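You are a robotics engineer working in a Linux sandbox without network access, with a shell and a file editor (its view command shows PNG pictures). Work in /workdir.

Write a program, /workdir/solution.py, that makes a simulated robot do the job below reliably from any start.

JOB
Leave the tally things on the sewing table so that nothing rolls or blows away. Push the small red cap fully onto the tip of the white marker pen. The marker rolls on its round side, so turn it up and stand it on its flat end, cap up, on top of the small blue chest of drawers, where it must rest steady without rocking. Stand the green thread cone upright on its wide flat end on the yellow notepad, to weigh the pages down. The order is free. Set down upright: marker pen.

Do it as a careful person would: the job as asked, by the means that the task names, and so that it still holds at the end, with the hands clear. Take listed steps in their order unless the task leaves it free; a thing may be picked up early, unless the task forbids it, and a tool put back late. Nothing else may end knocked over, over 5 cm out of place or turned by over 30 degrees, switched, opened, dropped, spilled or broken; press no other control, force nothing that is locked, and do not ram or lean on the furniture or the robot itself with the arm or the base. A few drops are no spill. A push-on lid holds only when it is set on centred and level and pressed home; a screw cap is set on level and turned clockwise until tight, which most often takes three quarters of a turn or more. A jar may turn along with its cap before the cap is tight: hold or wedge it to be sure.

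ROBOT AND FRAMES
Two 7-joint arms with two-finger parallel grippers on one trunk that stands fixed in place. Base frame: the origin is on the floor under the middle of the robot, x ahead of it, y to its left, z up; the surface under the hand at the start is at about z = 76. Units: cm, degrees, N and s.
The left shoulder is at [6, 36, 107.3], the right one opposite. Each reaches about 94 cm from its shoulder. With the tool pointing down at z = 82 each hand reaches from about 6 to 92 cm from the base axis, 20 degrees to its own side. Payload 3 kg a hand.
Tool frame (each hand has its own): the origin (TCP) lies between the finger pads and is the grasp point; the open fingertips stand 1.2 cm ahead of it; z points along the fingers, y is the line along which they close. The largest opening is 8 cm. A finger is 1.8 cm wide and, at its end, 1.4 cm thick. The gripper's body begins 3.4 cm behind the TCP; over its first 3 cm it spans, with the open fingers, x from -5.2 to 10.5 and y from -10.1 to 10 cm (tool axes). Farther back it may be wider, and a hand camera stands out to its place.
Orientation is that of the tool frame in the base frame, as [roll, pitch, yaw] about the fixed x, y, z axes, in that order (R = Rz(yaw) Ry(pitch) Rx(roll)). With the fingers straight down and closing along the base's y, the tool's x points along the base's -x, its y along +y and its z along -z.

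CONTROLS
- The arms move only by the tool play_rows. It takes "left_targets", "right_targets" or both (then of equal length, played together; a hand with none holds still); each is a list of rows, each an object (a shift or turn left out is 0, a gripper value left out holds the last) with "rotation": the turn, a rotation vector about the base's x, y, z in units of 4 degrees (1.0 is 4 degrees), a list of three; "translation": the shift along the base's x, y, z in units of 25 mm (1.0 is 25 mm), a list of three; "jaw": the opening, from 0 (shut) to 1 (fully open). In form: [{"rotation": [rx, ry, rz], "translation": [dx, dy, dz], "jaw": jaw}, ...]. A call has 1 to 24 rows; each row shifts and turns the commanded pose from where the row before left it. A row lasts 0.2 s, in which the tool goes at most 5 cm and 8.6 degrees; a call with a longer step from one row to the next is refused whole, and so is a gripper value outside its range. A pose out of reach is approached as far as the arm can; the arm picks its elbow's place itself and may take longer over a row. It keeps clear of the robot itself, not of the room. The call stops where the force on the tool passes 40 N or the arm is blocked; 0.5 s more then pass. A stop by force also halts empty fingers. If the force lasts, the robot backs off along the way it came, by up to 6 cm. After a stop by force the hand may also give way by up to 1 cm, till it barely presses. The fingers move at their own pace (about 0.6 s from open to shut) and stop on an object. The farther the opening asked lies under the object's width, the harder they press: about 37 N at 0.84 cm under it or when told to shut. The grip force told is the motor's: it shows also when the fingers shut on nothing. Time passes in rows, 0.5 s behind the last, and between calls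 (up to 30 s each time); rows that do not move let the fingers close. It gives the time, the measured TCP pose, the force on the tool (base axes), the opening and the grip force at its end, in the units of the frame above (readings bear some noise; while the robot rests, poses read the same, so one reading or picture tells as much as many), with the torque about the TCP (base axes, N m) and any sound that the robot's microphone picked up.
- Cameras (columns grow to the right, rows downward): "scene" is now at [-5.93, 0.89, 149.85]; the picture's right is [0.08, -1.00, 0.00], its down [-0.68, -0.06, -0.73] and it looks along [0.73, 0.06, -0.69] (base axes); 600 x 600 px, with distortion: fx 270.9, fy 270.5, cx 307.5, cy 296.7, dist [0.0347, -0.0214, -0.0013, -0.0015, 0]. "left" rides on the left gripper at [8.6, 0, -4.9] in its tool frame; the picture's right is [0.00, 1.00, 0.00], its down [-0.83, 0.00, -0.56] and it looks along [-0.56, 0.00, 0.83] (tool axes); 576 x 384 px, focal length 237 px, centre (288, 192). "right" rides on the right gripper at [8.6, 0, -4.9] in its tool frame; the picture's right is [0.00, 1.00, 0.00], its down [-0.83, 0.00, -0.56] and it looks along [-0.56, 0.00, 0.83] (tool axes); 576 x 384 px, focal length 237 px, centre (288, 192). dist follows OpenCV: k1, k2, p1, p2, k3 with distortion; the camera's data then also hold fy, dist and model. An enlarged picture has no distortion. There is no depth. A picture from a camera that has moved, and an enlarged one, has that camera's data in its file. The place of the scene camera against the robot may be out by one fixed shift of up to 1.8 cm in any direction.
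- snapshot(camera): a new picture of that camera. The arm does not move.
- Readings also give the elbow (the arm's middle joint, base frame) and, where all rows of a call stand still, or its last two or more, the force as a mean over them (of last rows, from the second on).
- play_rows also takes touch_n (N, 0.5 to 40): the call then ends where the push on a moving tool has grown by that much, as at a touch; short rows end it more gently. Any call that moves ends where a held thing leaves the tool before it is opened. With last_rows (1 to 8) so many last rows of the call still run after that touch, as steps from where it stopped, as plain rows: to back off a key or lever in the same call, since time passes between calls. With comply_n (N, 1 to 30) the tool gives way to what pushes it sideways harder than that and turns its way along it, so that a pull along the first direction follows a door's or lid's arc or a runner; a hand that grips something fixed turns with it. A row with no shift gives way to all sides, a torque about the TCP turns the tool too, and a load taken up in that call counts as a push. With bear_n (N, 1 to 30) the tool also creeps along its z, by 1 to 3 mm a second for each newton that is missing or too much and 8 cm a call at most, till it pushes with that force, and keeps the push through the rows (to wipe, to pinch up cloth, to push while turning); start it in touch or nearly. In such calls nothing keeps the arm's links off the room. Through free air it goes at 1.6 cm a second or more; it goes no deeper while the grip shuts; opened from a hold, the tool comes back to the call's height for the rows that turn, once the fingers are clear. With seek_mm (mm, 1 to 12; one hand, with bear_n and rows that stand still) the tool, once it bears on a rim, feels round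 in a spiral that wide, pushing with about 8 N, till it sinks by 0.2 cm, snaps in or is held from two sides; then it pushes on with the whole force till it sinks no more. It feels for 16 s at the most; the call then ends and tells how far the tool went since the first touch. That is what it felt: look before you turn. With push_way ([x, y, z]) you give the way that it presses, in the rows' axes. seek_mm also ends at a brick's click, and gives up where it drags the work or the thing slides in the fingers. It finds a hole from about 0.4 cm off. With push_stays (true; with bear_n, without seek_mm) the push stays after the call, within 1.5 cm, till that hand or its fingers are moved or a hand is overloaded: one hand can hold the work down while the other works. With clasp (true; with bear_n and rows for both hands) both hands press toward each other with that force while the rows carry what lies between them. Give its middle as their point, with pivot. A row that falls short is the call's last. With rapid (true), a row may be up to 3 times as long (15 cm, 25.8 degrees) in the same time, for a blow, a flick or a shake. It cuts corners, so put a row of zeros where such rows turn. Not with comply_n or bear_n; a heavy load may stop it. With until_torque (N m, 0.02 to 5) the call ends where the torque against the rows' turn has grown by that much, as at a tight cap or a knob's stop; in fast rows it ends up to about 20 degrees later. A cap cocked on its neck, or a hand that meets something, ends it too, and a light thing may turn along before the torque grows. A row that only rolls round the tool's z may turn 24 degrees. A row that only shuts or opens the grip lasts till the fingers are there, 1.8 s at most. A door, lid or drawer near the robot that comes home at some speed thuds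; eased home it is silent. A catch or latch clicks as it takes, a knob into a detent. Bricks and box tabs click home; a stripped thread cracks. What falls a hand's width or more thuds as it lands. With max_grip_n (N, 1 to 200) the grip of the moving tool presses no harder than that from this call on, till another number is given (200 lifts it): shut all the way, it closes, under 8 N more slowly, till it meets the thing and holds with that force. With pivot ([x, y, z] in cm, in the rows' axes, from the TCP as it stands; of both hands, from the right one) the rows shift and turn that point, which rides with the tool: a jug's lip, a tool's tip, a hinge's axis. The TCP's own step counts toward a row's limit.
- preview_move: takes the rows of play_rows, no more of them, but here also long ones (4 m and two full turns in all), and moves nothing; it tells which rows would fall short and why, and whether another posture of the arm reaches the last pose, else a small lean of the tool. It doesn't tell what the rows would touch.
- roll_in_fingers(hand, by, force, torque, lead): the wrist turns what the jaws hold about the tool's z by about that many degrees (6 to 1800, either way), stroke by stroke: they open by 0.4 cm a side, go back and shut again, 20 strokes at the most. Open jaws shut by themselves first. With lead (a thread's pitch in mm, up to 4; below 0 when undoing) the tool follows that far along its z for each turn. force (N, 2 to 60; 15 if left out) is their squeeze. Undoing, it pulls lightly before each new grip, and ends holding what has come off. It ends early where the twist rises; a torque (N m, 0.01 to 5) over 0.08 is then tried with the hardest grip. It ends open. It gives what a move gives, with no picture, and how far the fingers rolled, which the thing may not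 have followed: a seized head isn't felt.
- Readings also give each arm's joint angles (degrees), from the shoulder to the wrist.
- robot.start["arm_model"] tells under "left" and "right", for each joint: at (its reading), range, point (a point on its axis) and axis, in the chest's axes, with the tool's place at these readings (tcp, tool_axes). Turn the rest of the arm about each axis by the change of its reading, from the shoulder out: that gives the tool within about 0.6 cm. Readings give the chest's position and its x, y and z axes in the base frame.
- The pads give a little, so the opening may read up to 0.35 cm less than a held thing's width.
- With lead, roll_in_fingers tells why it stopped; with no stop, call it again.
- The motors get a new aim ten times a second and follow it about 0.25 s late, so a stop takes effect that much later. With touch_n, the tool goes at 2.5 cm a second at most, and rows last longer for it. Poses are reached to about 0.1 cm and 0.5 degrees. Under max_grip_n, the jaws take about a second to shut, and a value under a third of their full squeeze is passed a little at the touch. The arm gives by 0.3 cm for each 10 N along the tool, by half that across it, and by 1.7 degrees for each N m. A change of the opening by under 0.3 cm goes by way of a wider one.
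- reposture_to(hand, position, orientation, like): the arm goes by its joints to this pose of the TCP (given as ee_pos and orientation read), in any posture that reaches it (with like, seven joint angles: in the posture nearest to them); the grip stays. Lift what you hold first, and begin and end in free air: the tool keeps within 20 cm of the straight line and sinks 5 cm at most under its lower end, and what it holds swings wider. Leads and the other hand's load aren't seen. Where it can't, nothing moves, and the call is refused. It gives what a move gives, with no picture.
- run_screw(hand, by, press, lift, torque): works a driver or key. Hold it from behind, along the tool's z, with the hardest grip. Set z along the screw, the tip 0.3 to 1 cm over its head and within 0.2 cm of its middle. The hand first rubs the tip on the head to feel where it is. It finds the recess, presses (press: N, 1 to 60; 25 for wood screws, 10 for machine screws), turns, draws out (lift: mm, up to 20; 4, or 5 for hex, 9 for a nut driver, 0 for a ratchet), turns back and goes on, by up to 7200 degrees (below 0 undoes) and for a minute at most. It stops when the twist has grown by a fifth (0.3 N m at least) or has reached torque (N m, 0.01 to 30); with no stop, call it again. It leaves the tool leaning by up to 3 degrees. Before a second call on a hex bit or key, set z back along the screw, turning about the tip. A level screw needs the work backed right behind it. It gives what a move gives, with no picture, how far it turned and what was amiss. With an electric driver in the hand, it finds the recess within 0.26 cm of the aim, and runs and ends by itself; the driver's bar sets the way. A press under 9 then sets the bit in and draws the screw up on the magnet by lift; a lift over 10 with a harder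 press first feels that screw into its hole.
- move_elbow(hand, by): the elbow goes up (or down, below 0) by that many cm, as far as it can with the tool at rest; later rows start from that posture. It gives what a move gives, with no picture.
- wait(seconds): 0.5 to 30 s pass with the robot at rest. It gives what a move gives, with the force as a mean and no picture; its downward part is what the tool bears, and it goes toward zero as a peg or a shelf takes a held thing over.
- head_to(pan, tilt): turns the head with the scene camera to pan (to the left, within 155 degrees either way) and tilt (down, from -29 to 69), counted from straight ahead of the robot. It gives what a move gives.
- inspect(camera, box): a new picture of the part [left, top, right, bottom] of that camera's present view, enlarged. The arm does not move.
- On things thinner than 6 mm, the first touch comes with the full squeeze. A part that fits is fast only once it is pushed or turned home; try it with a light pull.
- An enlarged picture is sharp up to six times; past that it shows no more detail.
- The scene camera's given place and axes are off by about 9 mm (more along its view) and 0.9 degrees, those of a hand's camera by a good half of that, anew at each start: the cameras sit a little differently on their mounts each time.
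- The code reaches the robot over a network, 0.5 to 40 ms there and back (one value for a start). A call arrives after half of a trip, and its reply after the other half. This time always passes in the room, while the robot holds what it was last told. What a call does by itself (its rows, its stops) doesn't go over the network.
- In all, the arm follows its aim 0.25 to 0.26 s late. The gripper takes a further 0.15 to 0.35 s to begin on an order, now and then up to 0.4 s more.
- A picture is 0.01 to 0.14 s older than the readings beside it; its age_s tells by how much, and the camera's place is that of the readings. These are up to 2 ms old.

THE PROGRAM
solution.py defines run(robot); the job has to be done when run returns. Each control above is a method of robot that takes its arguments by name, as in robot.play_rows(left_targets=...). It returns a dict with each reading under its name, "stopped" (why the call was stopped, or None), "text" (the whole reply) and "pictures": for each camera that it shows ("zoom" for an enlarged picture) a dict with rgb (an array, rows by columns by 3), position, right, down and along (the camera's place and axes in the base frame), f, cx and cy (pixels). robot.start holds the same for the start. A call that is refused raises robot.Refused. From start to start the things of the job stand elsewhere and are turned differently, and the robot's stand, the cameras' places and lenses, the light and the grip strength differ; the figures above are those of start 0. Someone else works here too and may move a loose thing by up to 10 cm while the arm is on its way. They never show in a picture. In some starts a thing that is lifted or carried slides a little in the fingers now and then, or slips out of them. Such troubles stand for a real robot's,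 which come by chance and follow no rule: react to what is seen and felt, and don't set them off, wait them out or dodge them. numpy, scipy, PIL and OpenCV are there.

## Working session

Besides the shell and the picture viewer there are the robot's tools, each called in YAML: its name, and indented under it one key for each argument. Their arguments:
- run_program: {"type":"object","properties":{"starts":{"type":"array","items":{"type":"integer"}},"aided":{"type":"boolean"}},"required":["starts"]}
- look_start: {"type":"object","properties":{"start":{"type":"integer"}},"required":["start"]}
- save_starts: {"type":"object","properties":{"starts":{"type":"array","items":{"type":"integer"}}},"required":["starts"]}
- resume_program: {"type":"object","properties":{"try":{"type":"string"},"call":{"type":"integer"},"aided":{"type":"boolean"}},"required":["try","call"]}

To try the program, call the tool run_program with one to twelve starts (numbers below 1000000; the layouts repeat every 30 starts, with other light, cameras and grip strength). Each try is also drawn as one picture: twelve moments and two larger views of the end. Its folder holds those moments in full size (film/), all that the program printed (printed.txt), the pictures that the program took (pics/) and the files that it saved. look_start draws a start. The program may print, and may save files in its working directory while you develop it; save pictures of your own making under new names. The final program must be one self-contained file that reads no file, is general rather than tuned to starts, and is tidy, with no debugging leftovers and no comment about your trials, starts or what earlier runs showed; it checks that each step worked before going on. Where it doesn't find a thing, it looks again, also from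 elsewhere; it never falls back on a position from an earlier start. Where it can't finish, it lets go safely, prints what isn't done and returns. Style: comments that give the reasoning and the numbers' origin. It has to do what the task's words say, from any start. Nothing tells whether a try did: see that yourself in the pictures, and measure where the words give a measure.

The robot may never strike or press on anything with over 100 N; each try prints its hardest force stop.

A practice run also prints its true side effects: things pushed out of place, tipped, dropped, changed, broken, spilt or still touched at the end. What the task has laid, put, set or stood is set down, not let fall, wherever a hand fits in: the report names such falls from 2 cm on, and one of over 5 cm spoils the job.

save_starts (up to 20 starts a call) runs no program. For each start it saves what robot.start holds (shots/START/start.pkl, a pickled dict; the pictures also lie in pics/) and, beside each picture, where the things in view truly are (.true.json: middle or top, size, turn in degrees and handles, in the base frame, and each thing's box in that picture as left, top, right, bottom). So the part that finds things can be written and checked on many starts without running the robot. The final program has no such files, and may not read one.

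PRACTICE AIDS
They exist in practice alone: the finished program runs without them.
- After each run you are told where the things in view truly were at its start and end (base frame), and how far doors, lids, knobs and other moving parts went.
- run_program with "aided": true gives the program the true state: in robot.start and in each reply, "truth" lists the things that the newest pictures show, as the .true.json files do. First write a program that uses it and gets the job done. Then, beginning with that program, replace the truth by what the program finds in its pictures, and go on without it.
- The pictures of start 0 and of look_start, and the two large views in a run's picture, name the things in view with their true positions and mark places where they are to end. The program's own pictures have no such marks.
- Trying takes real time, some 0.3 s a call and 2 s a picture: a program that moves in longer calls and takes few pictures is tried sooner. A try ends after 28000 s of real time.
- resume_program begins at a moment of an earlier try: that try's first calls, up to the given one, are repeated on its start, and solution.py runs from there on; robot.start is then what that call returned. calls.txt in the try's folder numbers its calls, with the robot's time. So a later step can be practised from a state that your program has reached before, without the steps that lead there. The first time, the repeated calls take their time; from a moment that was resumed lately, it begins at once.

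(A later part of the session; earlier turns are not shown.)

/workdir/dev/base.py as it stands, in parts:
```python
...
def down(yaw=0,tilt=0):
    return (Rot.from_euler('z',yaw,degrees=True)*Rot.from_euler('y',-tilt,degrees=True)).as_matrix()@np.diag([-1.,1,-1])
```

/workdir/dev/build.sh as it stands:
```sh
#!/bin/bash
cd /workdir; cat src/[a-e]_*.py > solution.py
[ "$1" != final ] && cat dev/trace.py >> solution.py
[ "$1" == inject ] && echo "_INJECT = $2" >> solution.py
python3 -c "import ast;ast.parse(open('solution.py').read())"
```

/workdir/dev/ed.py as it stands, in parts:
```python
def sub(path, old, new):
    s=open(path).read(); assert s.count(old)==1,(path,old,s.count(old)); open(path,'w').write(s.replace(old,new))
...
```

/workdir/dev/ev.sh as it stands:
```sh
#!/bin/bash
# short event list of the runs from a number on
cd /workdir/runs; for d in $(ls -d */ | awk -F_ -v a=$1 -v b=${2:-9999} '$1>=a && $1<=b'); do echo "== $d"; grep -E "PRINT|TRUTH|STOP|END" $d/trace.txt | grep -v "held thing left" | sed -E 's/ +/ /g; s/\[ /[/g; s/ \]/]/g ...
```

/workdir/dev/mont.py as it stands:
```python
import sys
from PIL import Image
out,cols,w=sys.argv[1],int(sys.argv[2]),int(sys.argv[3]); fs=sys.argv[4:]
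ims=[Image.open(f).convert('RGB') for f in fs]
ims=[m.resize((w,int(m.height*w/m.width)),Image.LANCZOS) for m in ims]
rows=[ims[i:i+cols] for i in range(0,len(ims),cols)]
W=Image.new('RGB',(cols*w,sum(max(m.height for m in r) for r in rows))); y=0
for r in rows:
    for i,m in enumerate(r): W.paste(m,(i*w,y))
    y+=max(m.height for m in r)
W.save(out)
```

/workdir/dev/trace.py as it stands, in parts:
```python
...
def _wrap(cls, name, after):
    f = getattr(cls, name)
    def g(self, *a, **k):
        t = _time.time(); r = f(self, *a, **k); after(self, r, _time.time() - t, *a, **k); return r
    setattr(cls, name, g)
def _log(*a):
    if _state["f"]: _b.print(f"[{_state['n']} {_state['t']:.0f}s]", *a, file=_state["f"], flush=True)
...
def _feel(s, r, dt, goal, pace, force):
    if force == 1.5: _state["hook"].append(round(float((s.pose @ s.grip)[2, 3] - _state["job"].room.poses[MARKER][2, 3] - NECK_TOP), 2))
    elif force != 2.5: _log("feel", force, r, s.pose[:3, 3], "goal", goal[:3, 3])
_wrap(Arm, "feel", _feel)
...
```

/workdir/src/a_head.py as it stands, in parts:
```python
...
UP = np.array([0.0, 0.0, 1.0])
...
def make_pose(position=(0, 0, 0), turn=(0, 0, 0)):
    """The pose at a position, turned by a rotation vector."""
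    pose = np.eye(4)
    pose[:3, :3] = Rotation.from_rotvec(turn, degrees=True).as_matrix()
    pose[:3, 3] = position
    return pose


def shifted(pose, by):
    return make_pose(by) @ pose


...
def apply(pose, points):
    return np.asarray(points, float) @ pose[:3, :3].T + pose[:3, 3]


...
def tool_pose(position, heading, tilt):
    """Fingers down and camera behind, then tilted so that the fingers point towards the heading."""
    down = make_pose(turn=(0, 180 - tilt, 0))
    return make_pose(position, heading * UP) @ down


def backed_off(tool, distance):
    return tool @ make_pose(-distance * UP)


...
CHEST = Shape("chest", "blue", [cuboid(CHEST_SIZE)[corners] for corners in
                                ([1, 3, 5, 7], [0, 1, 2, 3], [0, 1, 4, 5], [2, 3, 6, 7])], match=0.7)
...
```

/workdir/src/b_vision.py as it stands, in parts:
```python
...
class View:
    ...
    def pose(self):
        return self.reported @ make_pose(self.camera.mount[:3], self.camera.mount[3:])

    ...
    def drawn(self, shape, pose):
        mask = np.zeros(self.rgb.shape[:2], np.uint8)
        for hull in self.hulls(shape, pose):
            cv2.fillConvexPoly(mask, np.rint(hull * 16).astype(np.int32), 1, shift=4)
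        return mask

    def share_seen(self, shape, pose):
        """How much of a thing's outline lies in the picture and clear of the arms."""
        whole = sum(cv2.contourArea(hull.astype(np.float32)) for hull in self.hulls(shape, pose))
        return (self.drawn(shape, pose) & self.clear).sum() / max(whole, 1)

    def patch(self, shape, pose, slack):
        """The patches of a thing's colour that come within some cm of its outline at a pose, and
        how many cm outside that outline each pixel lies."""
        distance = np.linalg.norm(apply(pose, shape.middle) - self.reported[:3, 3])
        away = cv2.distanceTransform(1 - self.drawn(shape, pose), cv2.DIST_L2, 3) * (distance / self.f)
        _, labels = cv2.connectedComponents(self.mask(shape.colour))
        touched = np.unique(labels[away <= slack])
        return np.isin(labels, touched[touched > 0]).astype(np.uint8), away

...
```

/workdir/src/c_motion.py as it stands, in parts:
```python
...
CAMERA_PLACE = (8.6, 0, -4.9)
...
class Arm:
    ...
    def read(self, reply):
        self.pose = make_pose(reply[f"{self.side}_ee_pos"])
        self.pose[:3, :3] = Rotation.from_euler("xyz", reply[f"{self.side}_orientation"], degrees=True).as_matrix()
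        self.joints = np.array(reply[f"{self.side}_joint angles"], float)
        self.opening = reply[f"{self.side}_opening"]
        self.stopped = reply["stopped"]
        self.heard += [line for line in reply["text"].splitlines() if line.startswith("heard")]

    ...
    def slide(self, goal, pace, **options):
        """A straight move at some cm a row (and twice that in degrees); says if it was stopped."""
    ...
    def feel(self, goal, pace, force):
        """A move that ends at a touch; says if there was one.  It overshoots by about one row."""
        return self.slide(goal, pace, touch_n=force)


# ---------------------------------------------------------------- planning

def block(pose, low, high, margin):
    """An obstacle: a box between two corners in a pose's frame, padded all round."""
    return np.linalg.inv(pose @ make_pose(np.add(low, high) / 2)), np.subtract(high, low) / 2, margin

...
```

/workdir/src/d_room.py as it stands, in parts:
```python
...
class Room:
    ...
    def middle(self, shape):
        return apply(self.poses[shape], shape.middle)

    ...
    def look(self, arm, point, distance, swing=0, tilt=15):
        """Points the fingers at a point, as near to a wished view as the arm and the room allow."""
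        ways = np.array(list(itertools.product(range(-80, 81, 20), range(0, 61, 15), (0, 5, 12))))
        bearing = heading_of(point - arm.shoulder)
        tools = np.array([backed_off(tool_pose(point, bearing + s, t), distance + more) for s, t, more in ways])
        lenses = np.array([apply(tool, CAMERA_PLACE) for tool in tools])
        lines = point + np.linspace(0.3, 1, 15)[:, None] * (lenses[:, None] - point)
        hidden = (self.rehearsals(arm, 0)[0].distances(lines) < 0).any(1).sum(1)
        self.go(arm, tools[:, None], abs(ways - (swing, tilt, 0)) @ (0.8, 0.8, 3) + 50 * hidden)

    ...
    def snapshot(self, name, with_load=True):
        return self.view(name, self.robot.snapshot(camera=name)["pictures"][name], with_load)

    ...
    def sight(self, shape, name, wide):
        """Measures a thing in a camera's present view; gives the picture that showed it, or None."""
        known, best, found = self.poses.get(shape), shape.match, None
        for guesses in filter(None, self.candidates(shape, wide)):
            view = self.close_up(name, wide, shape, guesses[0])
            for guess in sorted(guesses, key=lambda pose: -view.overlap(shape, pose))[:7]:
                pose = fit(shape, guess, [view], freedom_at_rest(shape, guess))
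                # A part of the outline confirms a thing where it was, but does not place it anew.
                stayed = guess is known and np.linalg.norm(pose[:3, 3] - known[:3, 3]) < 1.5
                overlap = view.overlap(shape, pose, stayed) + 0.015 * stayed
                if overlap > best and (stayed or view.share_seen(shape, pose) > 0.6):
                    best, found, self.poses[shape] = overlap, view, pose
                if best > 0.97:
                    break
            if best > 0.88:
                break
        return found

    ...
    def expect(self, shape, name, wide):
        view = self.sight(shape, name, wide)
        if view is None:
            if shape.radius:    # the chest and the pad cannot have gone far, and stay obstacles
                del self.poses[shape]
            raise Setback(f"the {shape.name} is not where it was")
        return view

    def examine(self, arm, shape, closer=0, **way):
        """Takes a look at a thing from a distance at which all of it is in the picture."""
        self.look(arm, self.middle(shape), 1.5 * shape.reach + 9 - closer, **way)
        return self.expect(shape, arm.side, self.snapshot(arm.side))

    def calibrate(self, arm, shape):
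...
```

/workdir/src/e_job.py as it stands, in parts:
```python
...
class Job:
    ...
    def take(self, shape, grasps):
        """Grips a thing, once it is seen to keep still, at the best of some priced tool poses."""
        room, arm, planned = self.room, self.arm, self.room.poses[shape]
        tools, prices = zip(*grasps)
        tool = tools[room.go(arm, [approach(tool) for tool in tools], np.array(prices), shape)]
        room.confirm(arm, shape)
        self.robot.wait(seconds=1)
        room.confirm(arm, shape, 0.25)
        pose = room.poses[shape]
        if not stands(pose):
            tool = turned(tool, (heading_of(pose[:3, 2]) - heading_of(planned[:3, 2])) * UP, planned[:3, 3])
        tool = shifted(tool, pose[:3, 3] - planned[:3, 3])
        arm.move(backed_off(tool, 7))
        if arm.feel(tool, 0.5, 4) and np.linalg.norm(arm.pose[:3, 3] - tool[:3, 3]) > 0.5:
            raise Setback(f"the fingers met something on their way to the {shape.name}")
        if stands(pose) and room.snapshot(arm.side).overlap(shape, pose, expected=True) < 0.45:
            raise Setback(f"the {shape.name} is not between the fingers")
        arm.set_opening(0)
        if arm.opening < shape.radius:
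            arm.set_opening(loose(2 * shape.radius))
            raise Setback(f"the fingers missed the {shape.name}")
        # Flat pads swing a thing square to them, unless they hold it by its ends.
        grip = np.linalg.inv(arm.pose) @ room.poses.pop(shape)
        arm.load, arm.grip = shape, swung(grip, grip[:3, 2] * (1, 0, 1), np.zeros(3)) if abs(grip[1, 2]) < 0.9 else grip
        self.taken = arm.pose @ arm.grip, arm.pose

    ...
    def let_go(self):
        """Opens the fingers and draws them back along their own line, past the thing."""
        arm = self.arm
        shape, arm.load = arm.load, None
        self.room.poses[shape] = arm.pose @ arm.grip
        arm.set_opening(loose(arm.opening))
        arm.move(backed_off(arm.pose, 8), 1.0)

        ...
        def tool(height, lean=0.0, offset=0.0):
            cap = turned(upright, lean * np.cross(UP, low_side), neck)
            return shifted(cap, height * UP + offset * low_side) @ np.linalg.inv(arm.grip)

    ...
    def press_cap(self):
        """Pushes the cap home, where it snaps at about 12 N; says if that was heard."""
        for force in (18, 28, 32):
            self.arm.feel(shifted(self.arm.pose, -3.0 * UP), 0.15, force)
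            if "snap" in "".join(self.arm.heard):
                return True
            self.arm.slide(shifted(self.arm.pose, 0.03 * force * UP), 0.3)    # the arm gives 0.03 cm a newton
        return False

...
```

View /workdir/runs/019_start14/film.png

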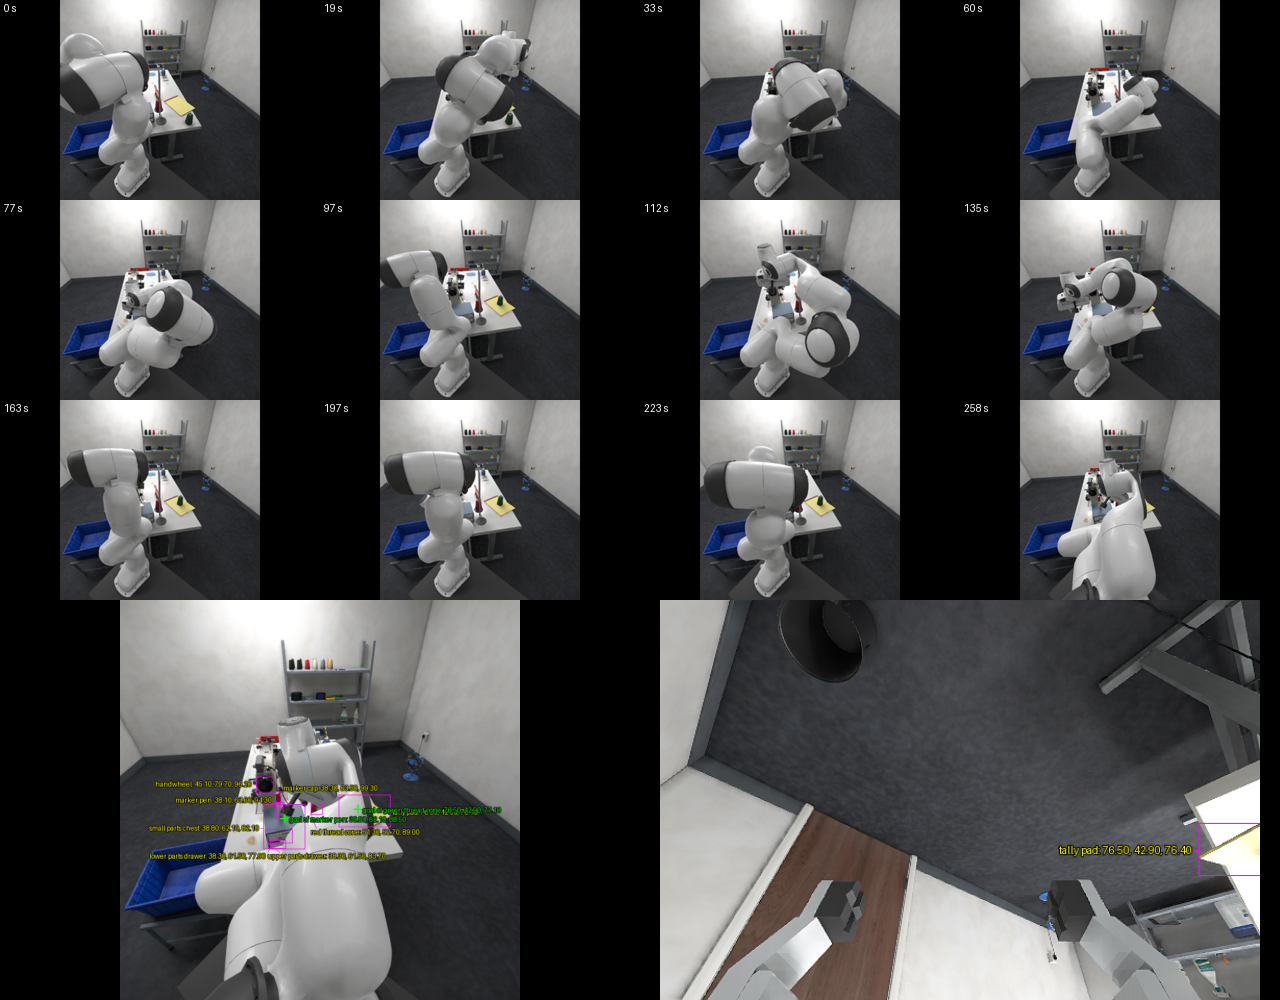

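```bash
cd /workdir && cat dev/ed.py && cat dev/why.py && cat > /tmp/e.py <<'EOF'
exec(open('/workdir/dev/ed.py').read())
# a. thin frame
sub(B,'''        distance = np.linalg.norm(apply(pose, shape.middle) - self.reported[:3, 3])
        away = cv2.distanceTransform(1 - self.drawn(shape, pose), cv2.DIST_L2, 3) * (distance / self.f)
        _, labels = cv2.connectedComponents(self.mask(shape.colour))
''','''        scale = self.f / np.linalg.norm(apply(pose, shape.middle) - self.reported[:3, 3])     # pixels to a cm
        away = cv2.distanceTransform(1 - self.drawn(shape, pose), cv2.DIST_L2, 3) / scale
        mask = self.mask(shape.colour)
        if shape is CHEST:      # without the thin frame round its drawers
            mask = cv2.morphologyEx(mask, cv2.MORPH_OPEN, np.ones((int(0.5 * scale) * 2 + 1,) * 2, np.uint8))
        _, labels = cv2.connectedComponents(mask)
''')
# b. looks
sub(D,'''        """Points the fingers at a point, as near to a wished view as the arm and the room allow."""
''','''        """Shows the camera a point, as near to a wished view as the arm and the room allow.

        The fingers fill the lower third of the picture, so the point is brought to the middle of
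        the rest, which is 22 degrees from the fingers' direction.
        """
''')
sub(D,'''        tools = np.array([backed_off(tool_pose(point, bearing + s, t), distance + more) for s, t, more in ways])
''','''        aside = max(np.tan(np.radians(22)) * (distance - CAMERA_PLACE[2]) - CAMERA_PLACE[0], 0)
        tools = np.array([tool_pose(point, bearing + s, t) @ make_pose((aside, 0, -distance - more)) for s, t, more in ways])
''')
sub(D,'''                if overlap > best and (stayed or view.share_seen(shape, pose) > 0.6):
''','''                if overlap > best and (stayed or view.share_seen(shape, pose) > enough):
''')
sub(D,'''        known, best, found = self.poses.get(shape), shape.match, None
''','''        known, best, found = self.poses.get(shape), shape.match, None
        enough = 0.6 if known is None or shape.radius else 0.3
''')
sub(D,'''            if shape.radius:    # the chest and the pad cannot have gone far, and stay obstacles
                del self.poses[shape]
''','''            if shape.radius or not any(arm.load for arm in self.arms):      # with a load there is no searching
                del self.poses[shape]
''')
sub(D,'''        """Takes a look at a thing from a distance at which all of it is in the picture."""
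        self.look(arm, self.middle(shape), 1.5 * shape.reach + 9 - closer, **way)
        return self.expect(shape, arm.side, self.snapshot(arm.side))
''','''        """Takes a look at all of a thing, and another if it turns out to be somewhere else."""
        for _ in range(3):
            aim = self.middle(shape)
            self.look(arm, aim, 1.5 * shape.reach + 9 - closer, **way)
            view = self.expect(shape, arm.side, self.snapshot(arm.side))
            if np.linalg.norm(self.middle(shape) - aim) < 3:
                break
        return view
''')
# c. relieve
sub(C,'''        self.opening = reply[f"{self.side}_opening"]
''','''        self.opening, self.force = reply[f"{self.side}_opening"], np.array(reply[f"{self.side}_force"])
''')
sub(C,'''        return self.slide(goal, pace, touch_n=force)
''','''        return self.slide(goal, pace, touch_n=force)

    def ease_off(self):
        """Rises until the hand barely presses down.  The arm gives 0.015 to 0.03 cm a newton."""
        for _ in range(4):
            if self.force[2] > 2.5:
                self.slide(shifted(self.pose, 0.025 * (self.force[2] - 1) * UP), 0.2)
''')
sub(E,'''            if "snap" in "".join(self.arm.heard):
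                return True
            self.arm.slide(shifted(self.arm.pose, 0.03 * force * UP), 0.3)    # the arm gives 0.03 cm a newton
''','''            self.arm.ease_off()
            if "snap" in "".join(self.arm.heard):
                return True
''')
sub(E,'''        arm = self.arm
        shape, arm.load = arm.load, None
''','''        arm = self.arm
        arm.ease_off()
        shape, arm.load = arm.load, None
''')
# d. two-step approach
sub(E,'''        if arm.feel(tool, 0.5, 4) and np.linalg.norm(arm.pose[:3, 3] - tool[:3, 3]) > 0.5:
''','''        touched = arm.feel(backed_off(tool, 1.2), 0.5, 4) or arm.feel(tool, 0.2, 4)
        if touched and np.linalg.norm(arm.pose[:3, 3] - tool[:3, 3]) > 0.5:
''')
EOF
python3 /tmp/e.py
python3 - <<'EOF'
s=open('/workdir/dev/trace.py').read()
s=s.replace('''    elif force != 2.5: _log("feel", force, r, s.pose[:3, 3], "goal", goal[:3, 3])''','''    elif force != 2.5 or r: _log("PRINT carry stop" if force == 2.5 else "feel", force, r, s.pose[:3, 3], "goal", goal[:3, 3], "F", s.force, np.round(s.joints))
_wrap(Arm, "ease_off", lambda s, r, dt: _log("eased", s.pose[:3, 3], s.force))''')
open('/workdir/dev/trace.py','w').write(s)
EOF
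```

```text
def sub(path, old, new):
    s=open(path).read(); assert s.count(old)==1,(path,old,s.count(old)); open(path,'w').write(s.replace(old,new))
def between(path, a, b, new):
    s=open(path).read(); assert s.count(a)==1,(a,s.count(a)); i=s.index(a); j=s.index(b,i) if b else len(s); open(path,'w').write(s[:i]+new+s[j:])
A,B,C,D,E=['/workdir/src/'+f for f in ('a_head.py','b_vision.py','c_motion.py','d_room.py','e_job.py')]
exec(open('dev/sim.py').read().split("if __name__")[0])
def names(room,touching=None):
    n=['top','pole','cross','disc','pin','reddisc','wheel','machine']+['work']*bool(room.missing())
    n+=[s.name for s in room.poses if not s.radius or s is not touching]+['handles']*(CHEST in room.poses)+['o1','o2','o3','body']
    return n
def why(room,arm,tool,opening,touching=None,load=None,grip=None,j0=None):
    R=Rehearsal(arm,room.blocks(arm,touching),room.table,opening,load,grip)
    j,ok=arm.solve((arm.joints if j0 is None else j0)[None],tool[None],40); b=arm.balls(j,R.on_tool)[0]; g=R.distances(b[:,:3])-b[:,3:]
    nm=names(room,touching); lab=['elbow']+[f'fore{i}' for i in range(8)]+[str(tuple(np.round(x[:3],1).tolist())) for x in R.on_tool]
    return f"ok={ok[0]} j={np.round(j[0])} "+'; '.join(f"{nm[k]} {g[:,k].min():.1f} {lab[g[:,k].argmin()]}" for k in np.argsort(g.min(0))[:3] if g[:,k].min()<1.5)
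def draw(room,extra=(),k=8):
    im=np.full((50*k,90*k,3),255,np.uint8); T=np.linalg.inv(room.table)
    px=lambda p:np.rint(np.c_[45-apply(T,p)[:,1],45-apply(T,p)[:,0]]*k).astype(np.int32)
    poly=lambda p,c,t=2:cv2.polylines(im,[cv2.convexHull(px(p))],True,c,t)
    for lo,hi,m in FIXTURES[1:]: poly(apply(room.table,list(itertools.product(*zip(np.subtract(lo,m-1.5),np.add(hi,m-1.5))))),(120,120,120),1)
    poly(apply(room.table,[(0,-40,0),(0,40,0),(45,40,0),(45,-40,0)]),(0,0,0))
    for s,p in list(room.poses.items())+list(extra):
        poly(apply(p,np.vstack(s.parts)),{'red':(0,0,255),'blue':(255,0,0),'green':(0,160,0),'yellow':(0,200,200)}[s.colour])
        if s is MARKER: poly(apply(p,lathe((0,.9),(8.7,.9))),(90,90,90),1)
        if s is CHEST: poly(apply(p,list(itertools.product((8,10.5),(-3.5,3.5),(1,)))),(255,0,0),1)
    return im
if __name__=='__main__':
  ims=[]
  for n in map(int,sys.argv[1:]):
    job=new_job(n); room=job.room; arm=job.use_arm(MARKER,CHEST); print(n,arm.side,'table',room.table[:3,3],heading_of(room.table[:3,0]))
    ims.append(draw(room)); cv2.putText(ims[-1],str(n),(10,30),0,1,(0,0,0),2)
    for h,t,_ in MARKER.grips:
        for tool in job.grasps(MARKER,room.poses[MARKER],h,t):
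            grip=np.linalg.inv(tool_pose(h*UP,0,t))
            print('  ',t,why(room,arm,tool,4.4,MARKER),'| onward',screen(*room.rehearsals(arm,4.4,MARKER,grip,MARKER),*placings(*job.spots_on(CHEST),grip)).min().round())
  while len(ims)%3: ims.append(ims[0]*0)
  cv2.imwrite('pics/m.png',cv2.resize(np.vstack([np.hstack(ims[i:i+3]) for i in range(0,len(ims),3)]),None,fx=.66,fy=.66,interpolation=cv2.INTER_AREA))
```

```bash
cd /workdir && python3 dev/mont.py pics/m.png 5 400 /tmp/drop_m*.png /tmp/drop_c*.png
```

```text
(no output)
```

View /workdir/pics/m.png

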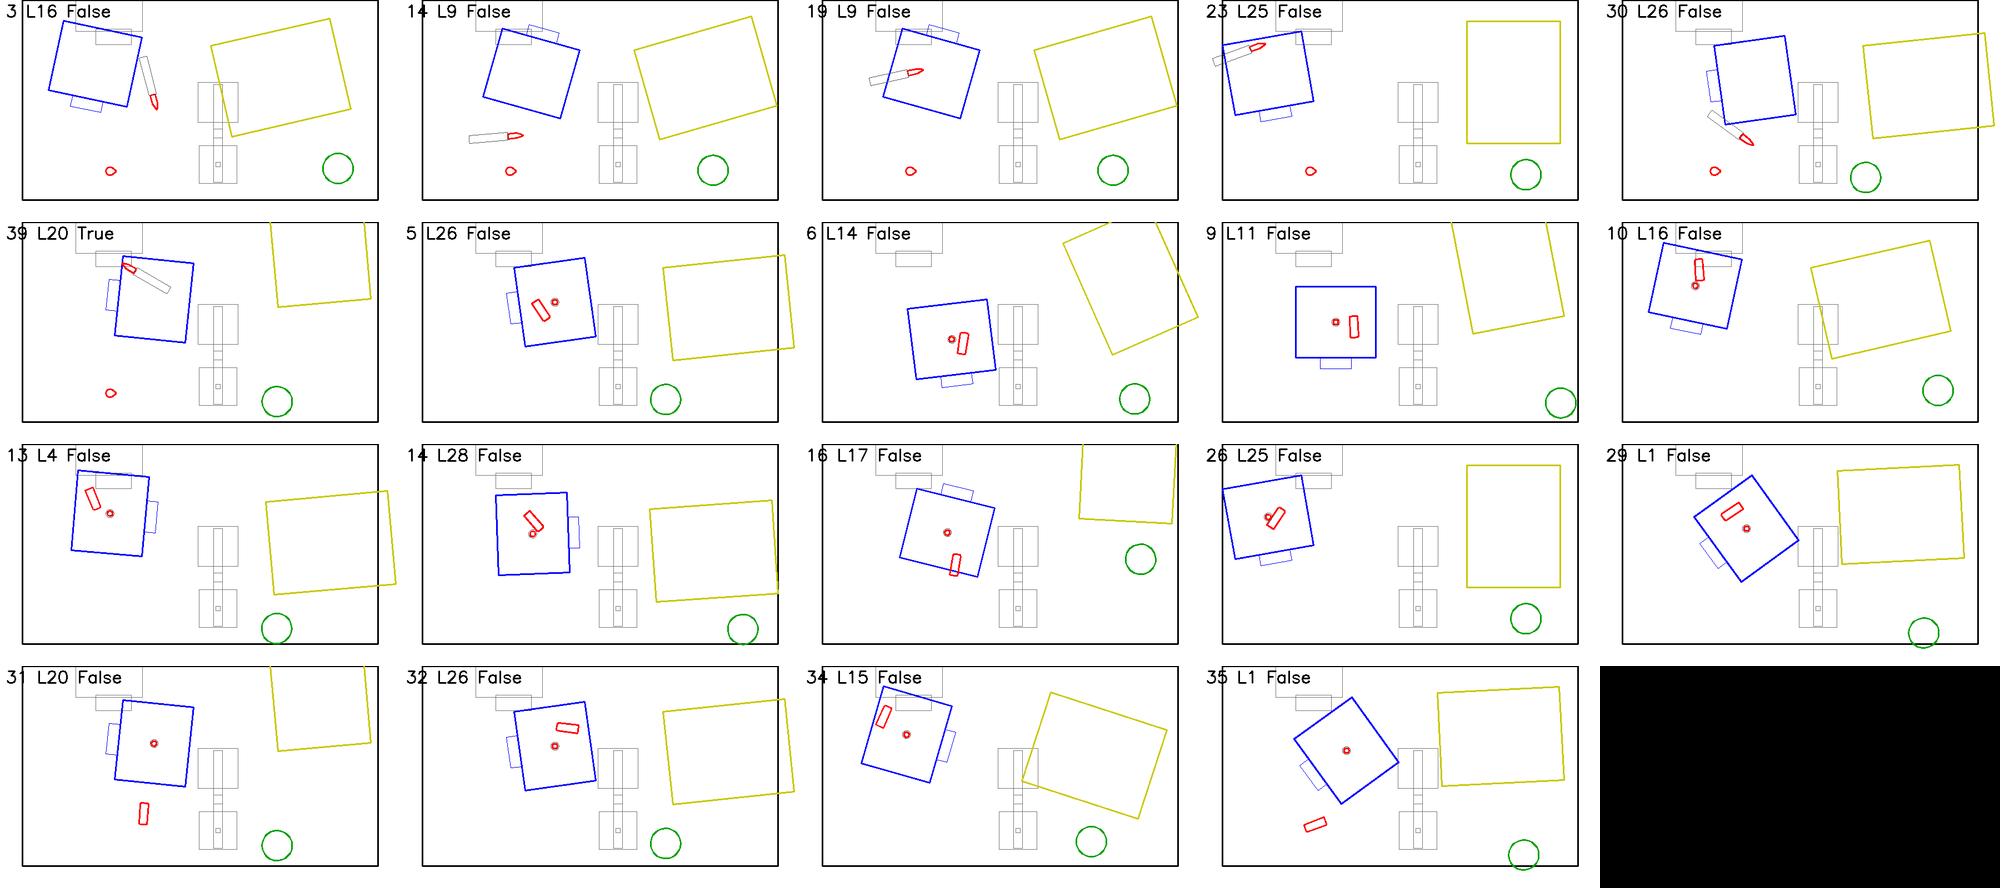

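```bash
cd /workdir && dev/build.sh inject '{"cap":0.6,"marker":0.5,"cone":0.5}'
```

```text
(no output)
```

run_program:
  starts: [9,10,12,13,15,16]
  aided: true

```text
start 9: the program ran to its end; ended at 461 s after 391 calls; force stops 0; side effects: none; picture: runs/020_start9/film.png
truly, at the start (base frame, cm): marker pen middle [66.9, 30.9, 76.9], turned 124.0 degrees; small parts chest middle [85.0, 15.0, 82.1], turned -16.0 degrees; green thread cone middle [63.2, -25.9, 82.0], turned 117.0 degrees; tally pad middle [84.0, -24.2, 76.4], turned 16.0 degrees; marker cap middle [63.0, 19.8, 78.3], turned 180.0 degrees; red thread cone middle [78.5, -4.0, 89.0], turned 180.0 degrees
truly, at the end (base frame, cm): marker pen middle [82.5, 15.5, 94.3], turned 24.0 degrees; small parts chest middle [85.0, 15.0, 82.1], turned -16.0 degrees; green thread cone middle [84.6, -25.1, 82.8], turned 141.0 degrees; tally pad middle [84.0, -24.2, 76.4], turned 16.0 degrees
truly, parts that move: lower parts drawer slides from 0 (shut) to 110 (open) mm: 0 at the start, 0 to 0 on the way, 0 at the end; upper parts drawer slides from 0 (shut) to 110 (open) mm: 0 at the start, 0 to 0 on the way, 0 at the end; handwheel turns from 0 (shut) to 360 (open) degrees: 0 at the start, 0 to 0 on the way, 0 at the end; bobbin winder latch turns from -35 (shut) to 10 (open) degrees: -35 at the start, -35 to -35 on the way, -35 at the end; stitch length dial turns from -105 (shut) to 105 (open) degrees: -15 at the start, -15 to -15 on the way, -15 at the end; reverse lever turns from 0 (shut) to 25 (open) degrees: -0 at the start, -0 to -0 on the way, -0 at the end; speed dial turns from -90 (shut) to 90 (open) degrees: 0 at the start, 0 to 0 on the way, 0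 at the end; bobbin winder spindle turns from 0 (shut) to 360 (open) degrees: 0 at the start, 0 to 0 on the way, 0 at the end

start 10: the program ran to its end; ended at 594 s after 634 calls; force stops 0; side effects: none; picture: runs/020_start10/film.png
truly, at the start (base frame, cm): marker pen middle [66.9, 30.9, 76.9], turned 124.0 degrees; small parts chest middle [83.9, 12.3, 82.1], turned 8.0 degrees; green thread cone middle [60.7, -22.1, 82.0], turned 121.0 degrees; tally pad middle [91.4, -25.0, 76.4], turned -81.0 degrees; red thread cone middle [78.5, -4.0, 89.0], turned 180.0 degrees; marker cap middle [63.0, 19.8, 78.3], turned 180.0 degrees
truly, at the end (base frame, cm): marker pen middle [83.8, 12.4, 94.3], turned -104.0 degrees; small parts chest middle [83.9, 12.3, 82.1], turned 8.0 degrees; green thread cone middle [90.7, -25.3, 82.8], turned 151.0 degrees; tally pad middle [91.4, -25.0, 76.4], turned -81.0 degrees
truly, parts that move: bobbin winder latch turns from -35 (shut) to 10 (open) degrees: -35 at the start, -35 to -35 on the way, -35 at the end; handwheel turns from 0 (shut) to 360 (open) degrees: 0 at the start, 0 to 0 on the way, 0 at the end; stitch length dial turns from -105 (shut) to 105 (open) degrees: -15 at the start, -15 to -15 on the way, -15 at the end; reverse lever turns from 0 (shut) to 25 (open) degrees: -0 at the start, -0 to -0 on the way, -0 at the end; bobbin winder spindle turns from 0 (shut) to 360 (open) degrees: 0 at the start, 0 to 0 on the way, 0 at the end; upper parts drawer slides from 0 (shut) to 110 (open) mm: 0 at the start, 0 to 0 on the way, 0 at the end; speed dial turns from -90 (shut) to 90 (open) degrees: 0 at the start, 0 to 0 on the way, 0 at the end; needle lamp switch turns from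 -40 (shut) to 40 (open) degrees: -40 at the start, -40 to -40 on the way, -40 at the end

start 12: the program ran to its end; ended at 472 s after 451 calls; force stops 0; side effects: none; picture: runs/020_start12/film.png
truly, at the start (base frame, cm): marker pen middle [61.9, 35.9, 76.9], turned 124.0 degrees; small parts chest middle [80.6, 34.7, 82.1], turned 1.0 degrees; green thread cone middle [57.7, -20.4, 82.0], turned 144.0 degrees; tally pad middle [76.0, -22.6, 76.4], turned -4.0 degrees; marker cap middle [58.0, 24.8, 78.3], turned 180.0 degrees; handwheel middle [88.3, 24.5, 96.2], turned to 0.0 degrees (shut 0.0, open 360.0); speed dial middle [93.9, 28.5, 103.7], turned to 0.0 degrees (shut -90.0, open 90.0); red thread cone middle [73.5, 1.0, 89.0], turned 180.0 degrees; bobbin winder latch middle [93.3, 21.9, 102.0], turned to -35.0 degrees (shut -35.0, open 10.0); stitch length dial middle [96.5, 30.6, 92.8], turned to -15.0 degrees (shut -105.0, open 105.0); reverse lever middle [96.3, 31.0, 86.8], turned to -0.0 degrees (shut 0.0, open 25.0)
truly, at the end (base frame, cm): marker pen middle [80.6, 34.6, 94.3], turned -109.0 degrees; small parts chest middle [80.6, 34.7, 82.1], turned 1.0 degrees; green thread cone middle [76.3, -23.7, 82.8], turned 125.0 degrees; tally pad middle [76.0, -22.6, 76.4], turned -4.0 degrees
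truly, parts that move: handwheel turns from 0 (shut) to 360 (open) degrees: 0 at the start, 0 to 0 on the way, 0 at the end; speed dial turns from -90 (shut) to 90 (open) degrees: 0 at the start, 0 to 0 on the way, 0 at the end; bobbin winder latch turns from -35 (shut) to 10 (open) degrees: -35 at the start, -35 to -35 on the way, -35 at the end; stitch length dial turns from -105 (shut) to 105 (open) degrees: -15 at the start, -15 to -15 on the way, -15 at the end; reverse lever turns from 0 (shut) to 25 (open) degrees: -0 at the start, -0 to -0 on the way, -0 at the end; needle lamp switch turns from -40 (shut) to 40 (open) degrees: -40 at the start, -40 to -40 on the way, -40 at the end; bobbin winder spindle turns from 0 (shut) to 360 (open) degrees: 0 at the start, 0 to 0 on the way, 0 at the end; upper parts drawer slides from 0 (shut) to 110 (open) mm: 0 at the start, 0 to 0 on the way, 0 at the end

start 13: the program ran to its end; ended at 275 s after 256 calls; force stops 0; side effects: none; picture: runs/020_start13/film.png
truly, at the start (base frame, cm): marker pen middle [61.9, 30.9, 76.9], turned 124.0 degrees; small parts chest middle [76.8, 14.5, 82.1], turned 175.0 degrees; green thread cone middle [56.8, -30.4, 82.0], turned 118.0 degrees; tally pad middle [81.9, -23.2, 76.4], turned 7.0 degrees; marker cap middle [58.0, 19.8, 78.3], turned 180.0 degrees; upper parts drawer middle [76.1, 14.5, 83.7], slid to 0.0 (shut 0.0, open 11.0); handwheel middle [88.3, 19.5, 96.2], turned to 0.0 degrees (shut 0.0, open 360.0); red thread cone middle [73.5, -4.0, 89.0], turned 180.0 degrees; lower parts drawer middle [76.1, 14.5, 77.9], slid to 0.0 (shut 0.0, open 11.0); bobbin winder latch middle [93.3, 16.9, 102.0], turned to -35.0 degrees (shut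 -35.0, open 10.0); bobbin winder spindle middle [96.5, 17.4, 101.4], turned to 0.0 degrees (shut 0.0, open 360.0); stitch length dial middle [96.5, 25.6, 92.8], turned to -15.0 degrees (shut -105.0, open 105.0); reverse lever middle [96.3, 26.0, 86.8], turned to -0.0 degrees (shut 0.0, open 25.0)
truly, at the end (base frame, cm): marker pen middle [73.8, 14.4, 94.3], turned -61.0 degrees; small parts chest middle [76.8, 14.5, 82.1], turned 175.0 degrees; green thread cone middle [80.0, -25.0, 82.8], turned 148.0 degrees; tally pad middle [81.9, -23.2, 76.4], turned 7.0 degrees
truly, parts that move: upper parts drawer slides from 0 (shut) to 110 (open) mm: 0 at the start, 0 to 0 on the way, 0 at the end; handwheel turns from 0 (shut) to 360 (open) degrees: 0 at the start, 0 to 0 on the way, 0 at the end; lower parts drawer slides from 0 (shut) to 110 (open) mm: 0 at the start, 0 to 0 on the way, 0 at the end; bobbin winder latch turns from -35 (shut) to 10 (open) degrees: -35 at the start, -35 to -35 on the way, -35 at the end; bobbin winder spindle turns from 0 (shut) to 360 (open) degrees: 0 at the start, 0 to 0 on the way, 0 at the end; stitch length dial turns from -105 (shut) to 105 (open) degrees: -15 at the start, -15 to -15 on the way, -15 at the end; reverse lever turns from 0 (shut) to 25 (open) degrees: -0 at the start, -0 to -0 on the way, -0 at the end; speed dial turns from -90 (shut) to 90 (open) degrees: 0 at the start, 0 to 0 on the way, 0 at the end

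start 15: the program ran to its end; ended at 247 s after 228 calls; force stops 0; side effects: none; picture: runs/020_start15/film.png
truly, at the start (base frame, cm): marker pen middle [66.9, 35.9, 76.9], turned 124.0 degrees; small parts chest middle [86.1, 26.6, 82.1], turned -106.0 degrees; green thread cone middle [62.0, -15.0, 82.0], turned 180.0 degrees; tally pad middle [81.4, -15.7, 76.4], turned 162.0 degrees; marker cap middle [63.0, 24.8, 78.3], turned 180.0 degrees; red thread cone middle [78.5, 1.0, 89.0], turned 180.0 degrees; upper parts drawer middle [85.9, 25.9, 83.7], slid to 0.0 (shut 0.0, open 11.0); spare presser foot middle [82.5, 25.5, 78.1], turned -106.0 degrees; lower parts drawer middle [85.9, 25.9, 77.9], slid to 0.0 (shut 0.0, open 11.0); handwheel middle [93.3, 24.5, 96.2], turned to 0.0 degrees (shut 0.0, open 360.0)
truly, at the end (base frame, cm): marker pen middle [83.7, 25.7, 94.3], turned -105.0 degrees; small parts chest middle [86.1, 26.6, 82.1], turned -106.0 degrees; green thread cone middle [82.0, -14.7, 82.8], turned -134.0 degrees; tally pad middle [81.4, -15.7, 76.4], turned 162.0 degrees
truly, parts that move: upper parts drawer slides from 0 (shut) to 110 (open) mm: 0 at the start, 0 to 0 on the way, 0 at the end; lower parts drawer slides from 0 (shut) to 110 (open) mm: 0 at the start, 0 to 0 on the way, 0 at the end; handwheel turns from 0 (shut) to 360 (open) degrees: 0 at the start, 0 to 0 on the way, 0 at the end; bobbin winder latch turns from -35 (shut) to 10 (open) degrees: -35 at the start, -35 to -35 on the way, -35 at the end; reverse lever turns from 0 (shut) to 25 (open) degrees: -0 at the start, -0 to -0 on the way, -0 at the end; stitch length dial turns from -105 (shut) to 105 (open) degrees: -15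 at the start, -15 to -15 on the way, -15 at the end; speed dial turns from -90 (shut) to 90 (open) degrees: 0 at the start, 0 to 0 on the way, 0 at the end; bobbin winder spindle turns from 0 (shut) to 360 (open) degrees: 0 at the start, 0 to 0 on the way, 0 at the end

start 16: the program ran to its end; ended at 417 s after 371 calls; force stops 0; side effects: marker/cap was dropped, not set down; picture: runs/020_start16/film.png
truly, at the start (base frame, cm): marker pen middle [66.8, 30.9, 76.9], turned 124.0 degrees; small parts chest middle [87.2, 23.1, 82.1], turned 168.0 degrees; green thread cone middle [63.6, -31.5, 82.0], turned -135.0 degrees; tally pad middle [84.1, -18.6, 76.4], turned 13.0 degrees; red thread cone middle [78.5, -4.0, 89.0], turned -180.0 degrees; marker cap middle [63.0, 19.8, 78.3], turned -180.0 degrees; handwheel middle [93.3, 19.5, 96.2], turned to 0.0 degrees (shut 0.0, open 360.0); upper parts drawer middle [86.5, 23.3, 83.7], slid to 0.0 (shut 0.0, open 11.0); bobbin winder latch middle [98.3, 16.9, 102.0], turned to -35.0 degrees (shut -35.0, open 10.0); lower parts drawer middle [86.5, 23.3, 77.9], slid to 0.0 (shut 0.0, open 11.0); stitch length dial middle [101.5, 25.7, 92.8], turned to -15.0 degrees (shut -105.0, open 105.0); reverse lever middle [101.2, 26.1, 86.8], turned to -0.0 degrees (shut 0.0, open 25.0)
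truly, at the end (base frame, cm): marker pen middle [86.3, 24.8, 94.3], turned -104.0 degrees; small parts chest middle [87.2, 23.1, 82.1], turned 168.0 degrees; green thread cone middle [84.8, -19.5, 82.8], turned -98.0 degrees; tally pad middle [84.1, -18.6, 76.4], turned 13.0 degrees
truly, parts that move: handwheel turns from 0 (shut) to 360 (open) degrees: 0 at the start, 0 to 0 on the way, 0 at the end; upper parts drawer slides from 0 (shut) to 110 (open) mm: 0 at the start, 0 to 0 on the way, 0 at the end; bobbin winder latch turns from -35 (shut) to 10 (open) degrees: -35 at the start, -35 to -35 on the way, -35 at the end; lower parts drawer slides from 0 (shut) to 110 (open) mm: 0 at the start, 0 to 0 on the way, 0 at the end; stitch length dial turns from -105 (shut) to 105 (open) degrees: -15 at the start, -15 to -15 on the way, -15 at the end; reverse lever turns from 0 (shut) to 25 (open) degrees: -0 at the start, -0 to -0 on the way, -0 at the end; speed dial turns from -90 (shut) to 90 (open) degrees: 0 at the start, 0 to 0 on the way, 0 at the end; bobbin winder spindle turns from 0 (shut) to 360 (open) degrees: 0 at the start, 0 to 0 on the way, 0 at the end
```

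```bash
cd /workdir && W=125 dev/ev.sh 20 | grep -vE "TRUTH|END|injected|slipped out"
```

```text
== 020_start10/
[33 28s] take cone right grip 28 open 5.18
[39 34s] ! the right arm fell short of its goal
[79 83s] take marker left grip 78 open 1.67
[87 91s] lost at [14. 29. 10.] tilt 72
[91 96s] landed [('marker', [15, 30, 1], -132)] chest [27. 13.]
[106 113s] take marker left grip 78 open 1.68
[140 154s] take cap left grip 20 open 2.12
[148 162s] lost at [22. 15. 29.] tilt 1
[152 166s] landed [('cap', [25, 12, 13], -43)] chest [27. 13.]
[166 176s] ! the cap is not where it was
[183 191s] ! the cap is not where it was
[200 206s] ! the cap is not where it was
[217 222s] ! the cap is not where it was
[234 236s] ! the cap is not where it was
[251 253s] ! the cap is not where it was
[269 269s] ! the cap is not where it was
[286 284s] ! the cap is not where it was
[303 299s] ! the cap is not where it was
[320 315s] ! the cap is not where it was
[337 329s] ! the cap is not where it was
[354 343s] ! the cap is not where it was
[371 357s] ! the cap is not where it was
[394 385s] ! the cap is not where it was
[411 399s] ! the cap is not where it was
[428 412s] ! the cap is not where it was
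[445 426s] ! the cap is not where it was
[462 440s] ! the cap is not where it was
[479 456s] ! the cap is not where it was
[496 470s] ! the cap is not where it was
[513 484s] ! the cap is not where it was
[530 498s] ! the cap is not where it was
[547 515s] ! the cap is not where it was
[564 530s] ! the cap is not where it was
[581 544s] ! the cap is not where it was
[598 558s] ! the cap is not where it was
[615 573s] ! the cap is not where it was
[632 587s] ! the cap is not where it was
[634 594s] Not done: the capped marker on the chest
== 020_start12/
[36 31s] take cone right grip 10 open 5.28
[79 80s] take marker left grip 78 open 1.62
[114 124s] take cap left grip 20 open 2.12
[123 134s] lost at [20. 26. 20.] tilt 1
[127 138s] landed [('cap', [20, 26, 2], 'up')] chest [30. 29.]
[137 147s] ! the left arm finds no free way
[148 158s] ! the left arm finds no free way
[159 168s] ! the left arm finds no free way
[170 179s] ! the left arm finds no free way
[181 190s] ! the left arm finds no free way
[192 201s] ! the left arm finds no free way
[203 212s] ! the left arm finds no free way
[214 224s] ! the left arm finds no free way
[225 235s] ! the left arm finds no free way
[236 246s] ! the left arm finds no free way
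[247 257s] ! the left arm finds no free way
[258 268s] ! the left arm finds no free way
[269 279s] ! the left arm finds no free way
[280 292s] ! the left arm finds no free way
[295 312s] ! the left arm finds no free way
[306 324s] ! the left arm finds no free way
[317 334s] ! the left arm finds no free way
[328 345s] ! the left arm finds no free way
[339 356s] ! the left arm finds no free way
[350 366s] ! the left arm finds no free way
[361 377s] ! the left arm finds no free way
[372 388s] ! the left arm finds no free way
[383 399s] ! the left arm finds no free way
[394 411s] ! the left arm finds no free way
[405 421s] ! the left arm finds no free way
[416 433s] ! the left arm finds no free way
[427 445s] ! the left arm finds no free way
[438 456s] ! the left arm finds no free way
[449 467s] ! the left arm finds no free way
[451 472s] Not done: the capped marker on the chest
== 020_start13/
[23 18s] ! the views of the cone disagree
[54 45s] take cone right grip 10 open 5.2
[60 53s] ! the right arm fell short of its goal
[87 76s] ! the views of the cap disagree
[115 103s] take marker left grip 78 open 1.64
[121 108s] lost at [9. 30. 4.] tilt 87
[125 114s] landed [('marker', [9, 31, 1], -156)] chest [24. 14.]
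[140 132s] take marker left grip 78 open 1.66
[147 134s] ! cannot see how the marker sits in the fingers
[151 134s] ! cannot see how the marker sits in the fingers
[155 134s] ! cannot see how the marker sits in the fingers
[179 165s] take marker left grip 78 open 1.61
[213 207s] take cap left grip 20 open 1.7
[241 252s] hook True [0.37, -0.13, -0.22, -0.34, -0.57, -0.88]
[256 275s] Done.
== 020_start15/
[30 19s] ! the views of the cone disagree
[71 53s] take cone right grip 10 open 5.18
[79 60s] ! the right arm fell short of its goal
[122 108s] take marker left grip 78 open 1.63
[156 148s] take cap left grip 20 open 2.07
[164 154s] lost at [8. 20. 8.] tilt 1
[168 160s] landed [('cap', [8, 20, 2], 'up')] chest [30. 21.]
[188 178s] take cap left grip 20 open 2.1
[214 222s] hook True [0.38, -0.16, -0.15, -0.26, -0.5, -0.82]
[228 247s] Done.
== 020_start16/
[27 23s] ! the cone has moved
[43 42s] take cone right grip 10 open 5.24
[49 48s] ! the right arm fell short of its goal
[92 98s] take marker left grip 78 open 1.65
[126 142s] take cap left grip 20 open 2.09
[134 148s] lost at [9. 21. 10.] tilt 2
[139 153s] landed [('cap', [9, 22, 2], 'up')] chest [31. 24.]
[159 172s] take cap left grip 20 open 2.1
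[167 179s] lost at [15. 23. 16.] tilt 2
[171 183s] landed [('cap', [15, 23, 2], 'up')] chest [31. 24.]
[191 201s] take cap left grip 20 open 2.09
[200 212s] lost at [18. 25. 18.] tilt 0
[204 216s] landed [('cap', [19, 24, 1], -12)] chest [31. 24.]
[217 228s] ! the left arm finds no free way
[232 244s] ! the left arm finds no free way
[243 254s] ! the left arm finds no free way
[259 269s] ! the left arm finds no free way
[273 282s] ! the left arm finds no free way
[295 304s] take cap left grip 32 open 1.56
[302 307s] ! the left arm finds no free way
[330 347s] take cap left grip 80 open 1.69
[356 389s] hook True [0.32, 0.28, 0.13, 0.05, -0.15, -0.33]
[371 417s] Done.
== 020_start9/
[34 29s] take cone right grip 10 open 5.3
[40 36s] ! the right arm fell short of its goal
[83 83s] ! the fingers missed the marker
[93 98s] ! the marker has moved
[108 113s] ! the marker is not where it was
[126 132s] ! the marker is not where it was
[142 148s] ! the marker is not where it was
[157 163s] ! the marker is not where it was
[172 178s] ! the marker is not where it was
[189 195s] ! the marker is not where it was
[203 211s] ! the marker is not where it was
[218 226s] ! the marker is not where it was
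[232 242s] ! the marker is not where it was
[246 256s] ! the marker is not where it was
[267 282s] take marker left grip 105 open 1.61
[271 288s] lost at [10. 29. 5.] tilt 90
[275 295s] landed [('marker', [11, 25, 1], -74)] chest [29. 16.]
[290 317s] take marker left grip 88 open 1.62
[298 323s] lost at [13. 26. 9.] tilt 79
[302 328s] landed [('marker', [13, 28, 1], -82)] chest [29. 16.]
[317 347s] take marker left grip 88 open 1.62
[351 390s] take cap left grip 20 open 1.66
[377 434s] hook True [0.32, -0.03, -0.13, -0.31, -0.37, -0.59]
[391 461s] Done.
```

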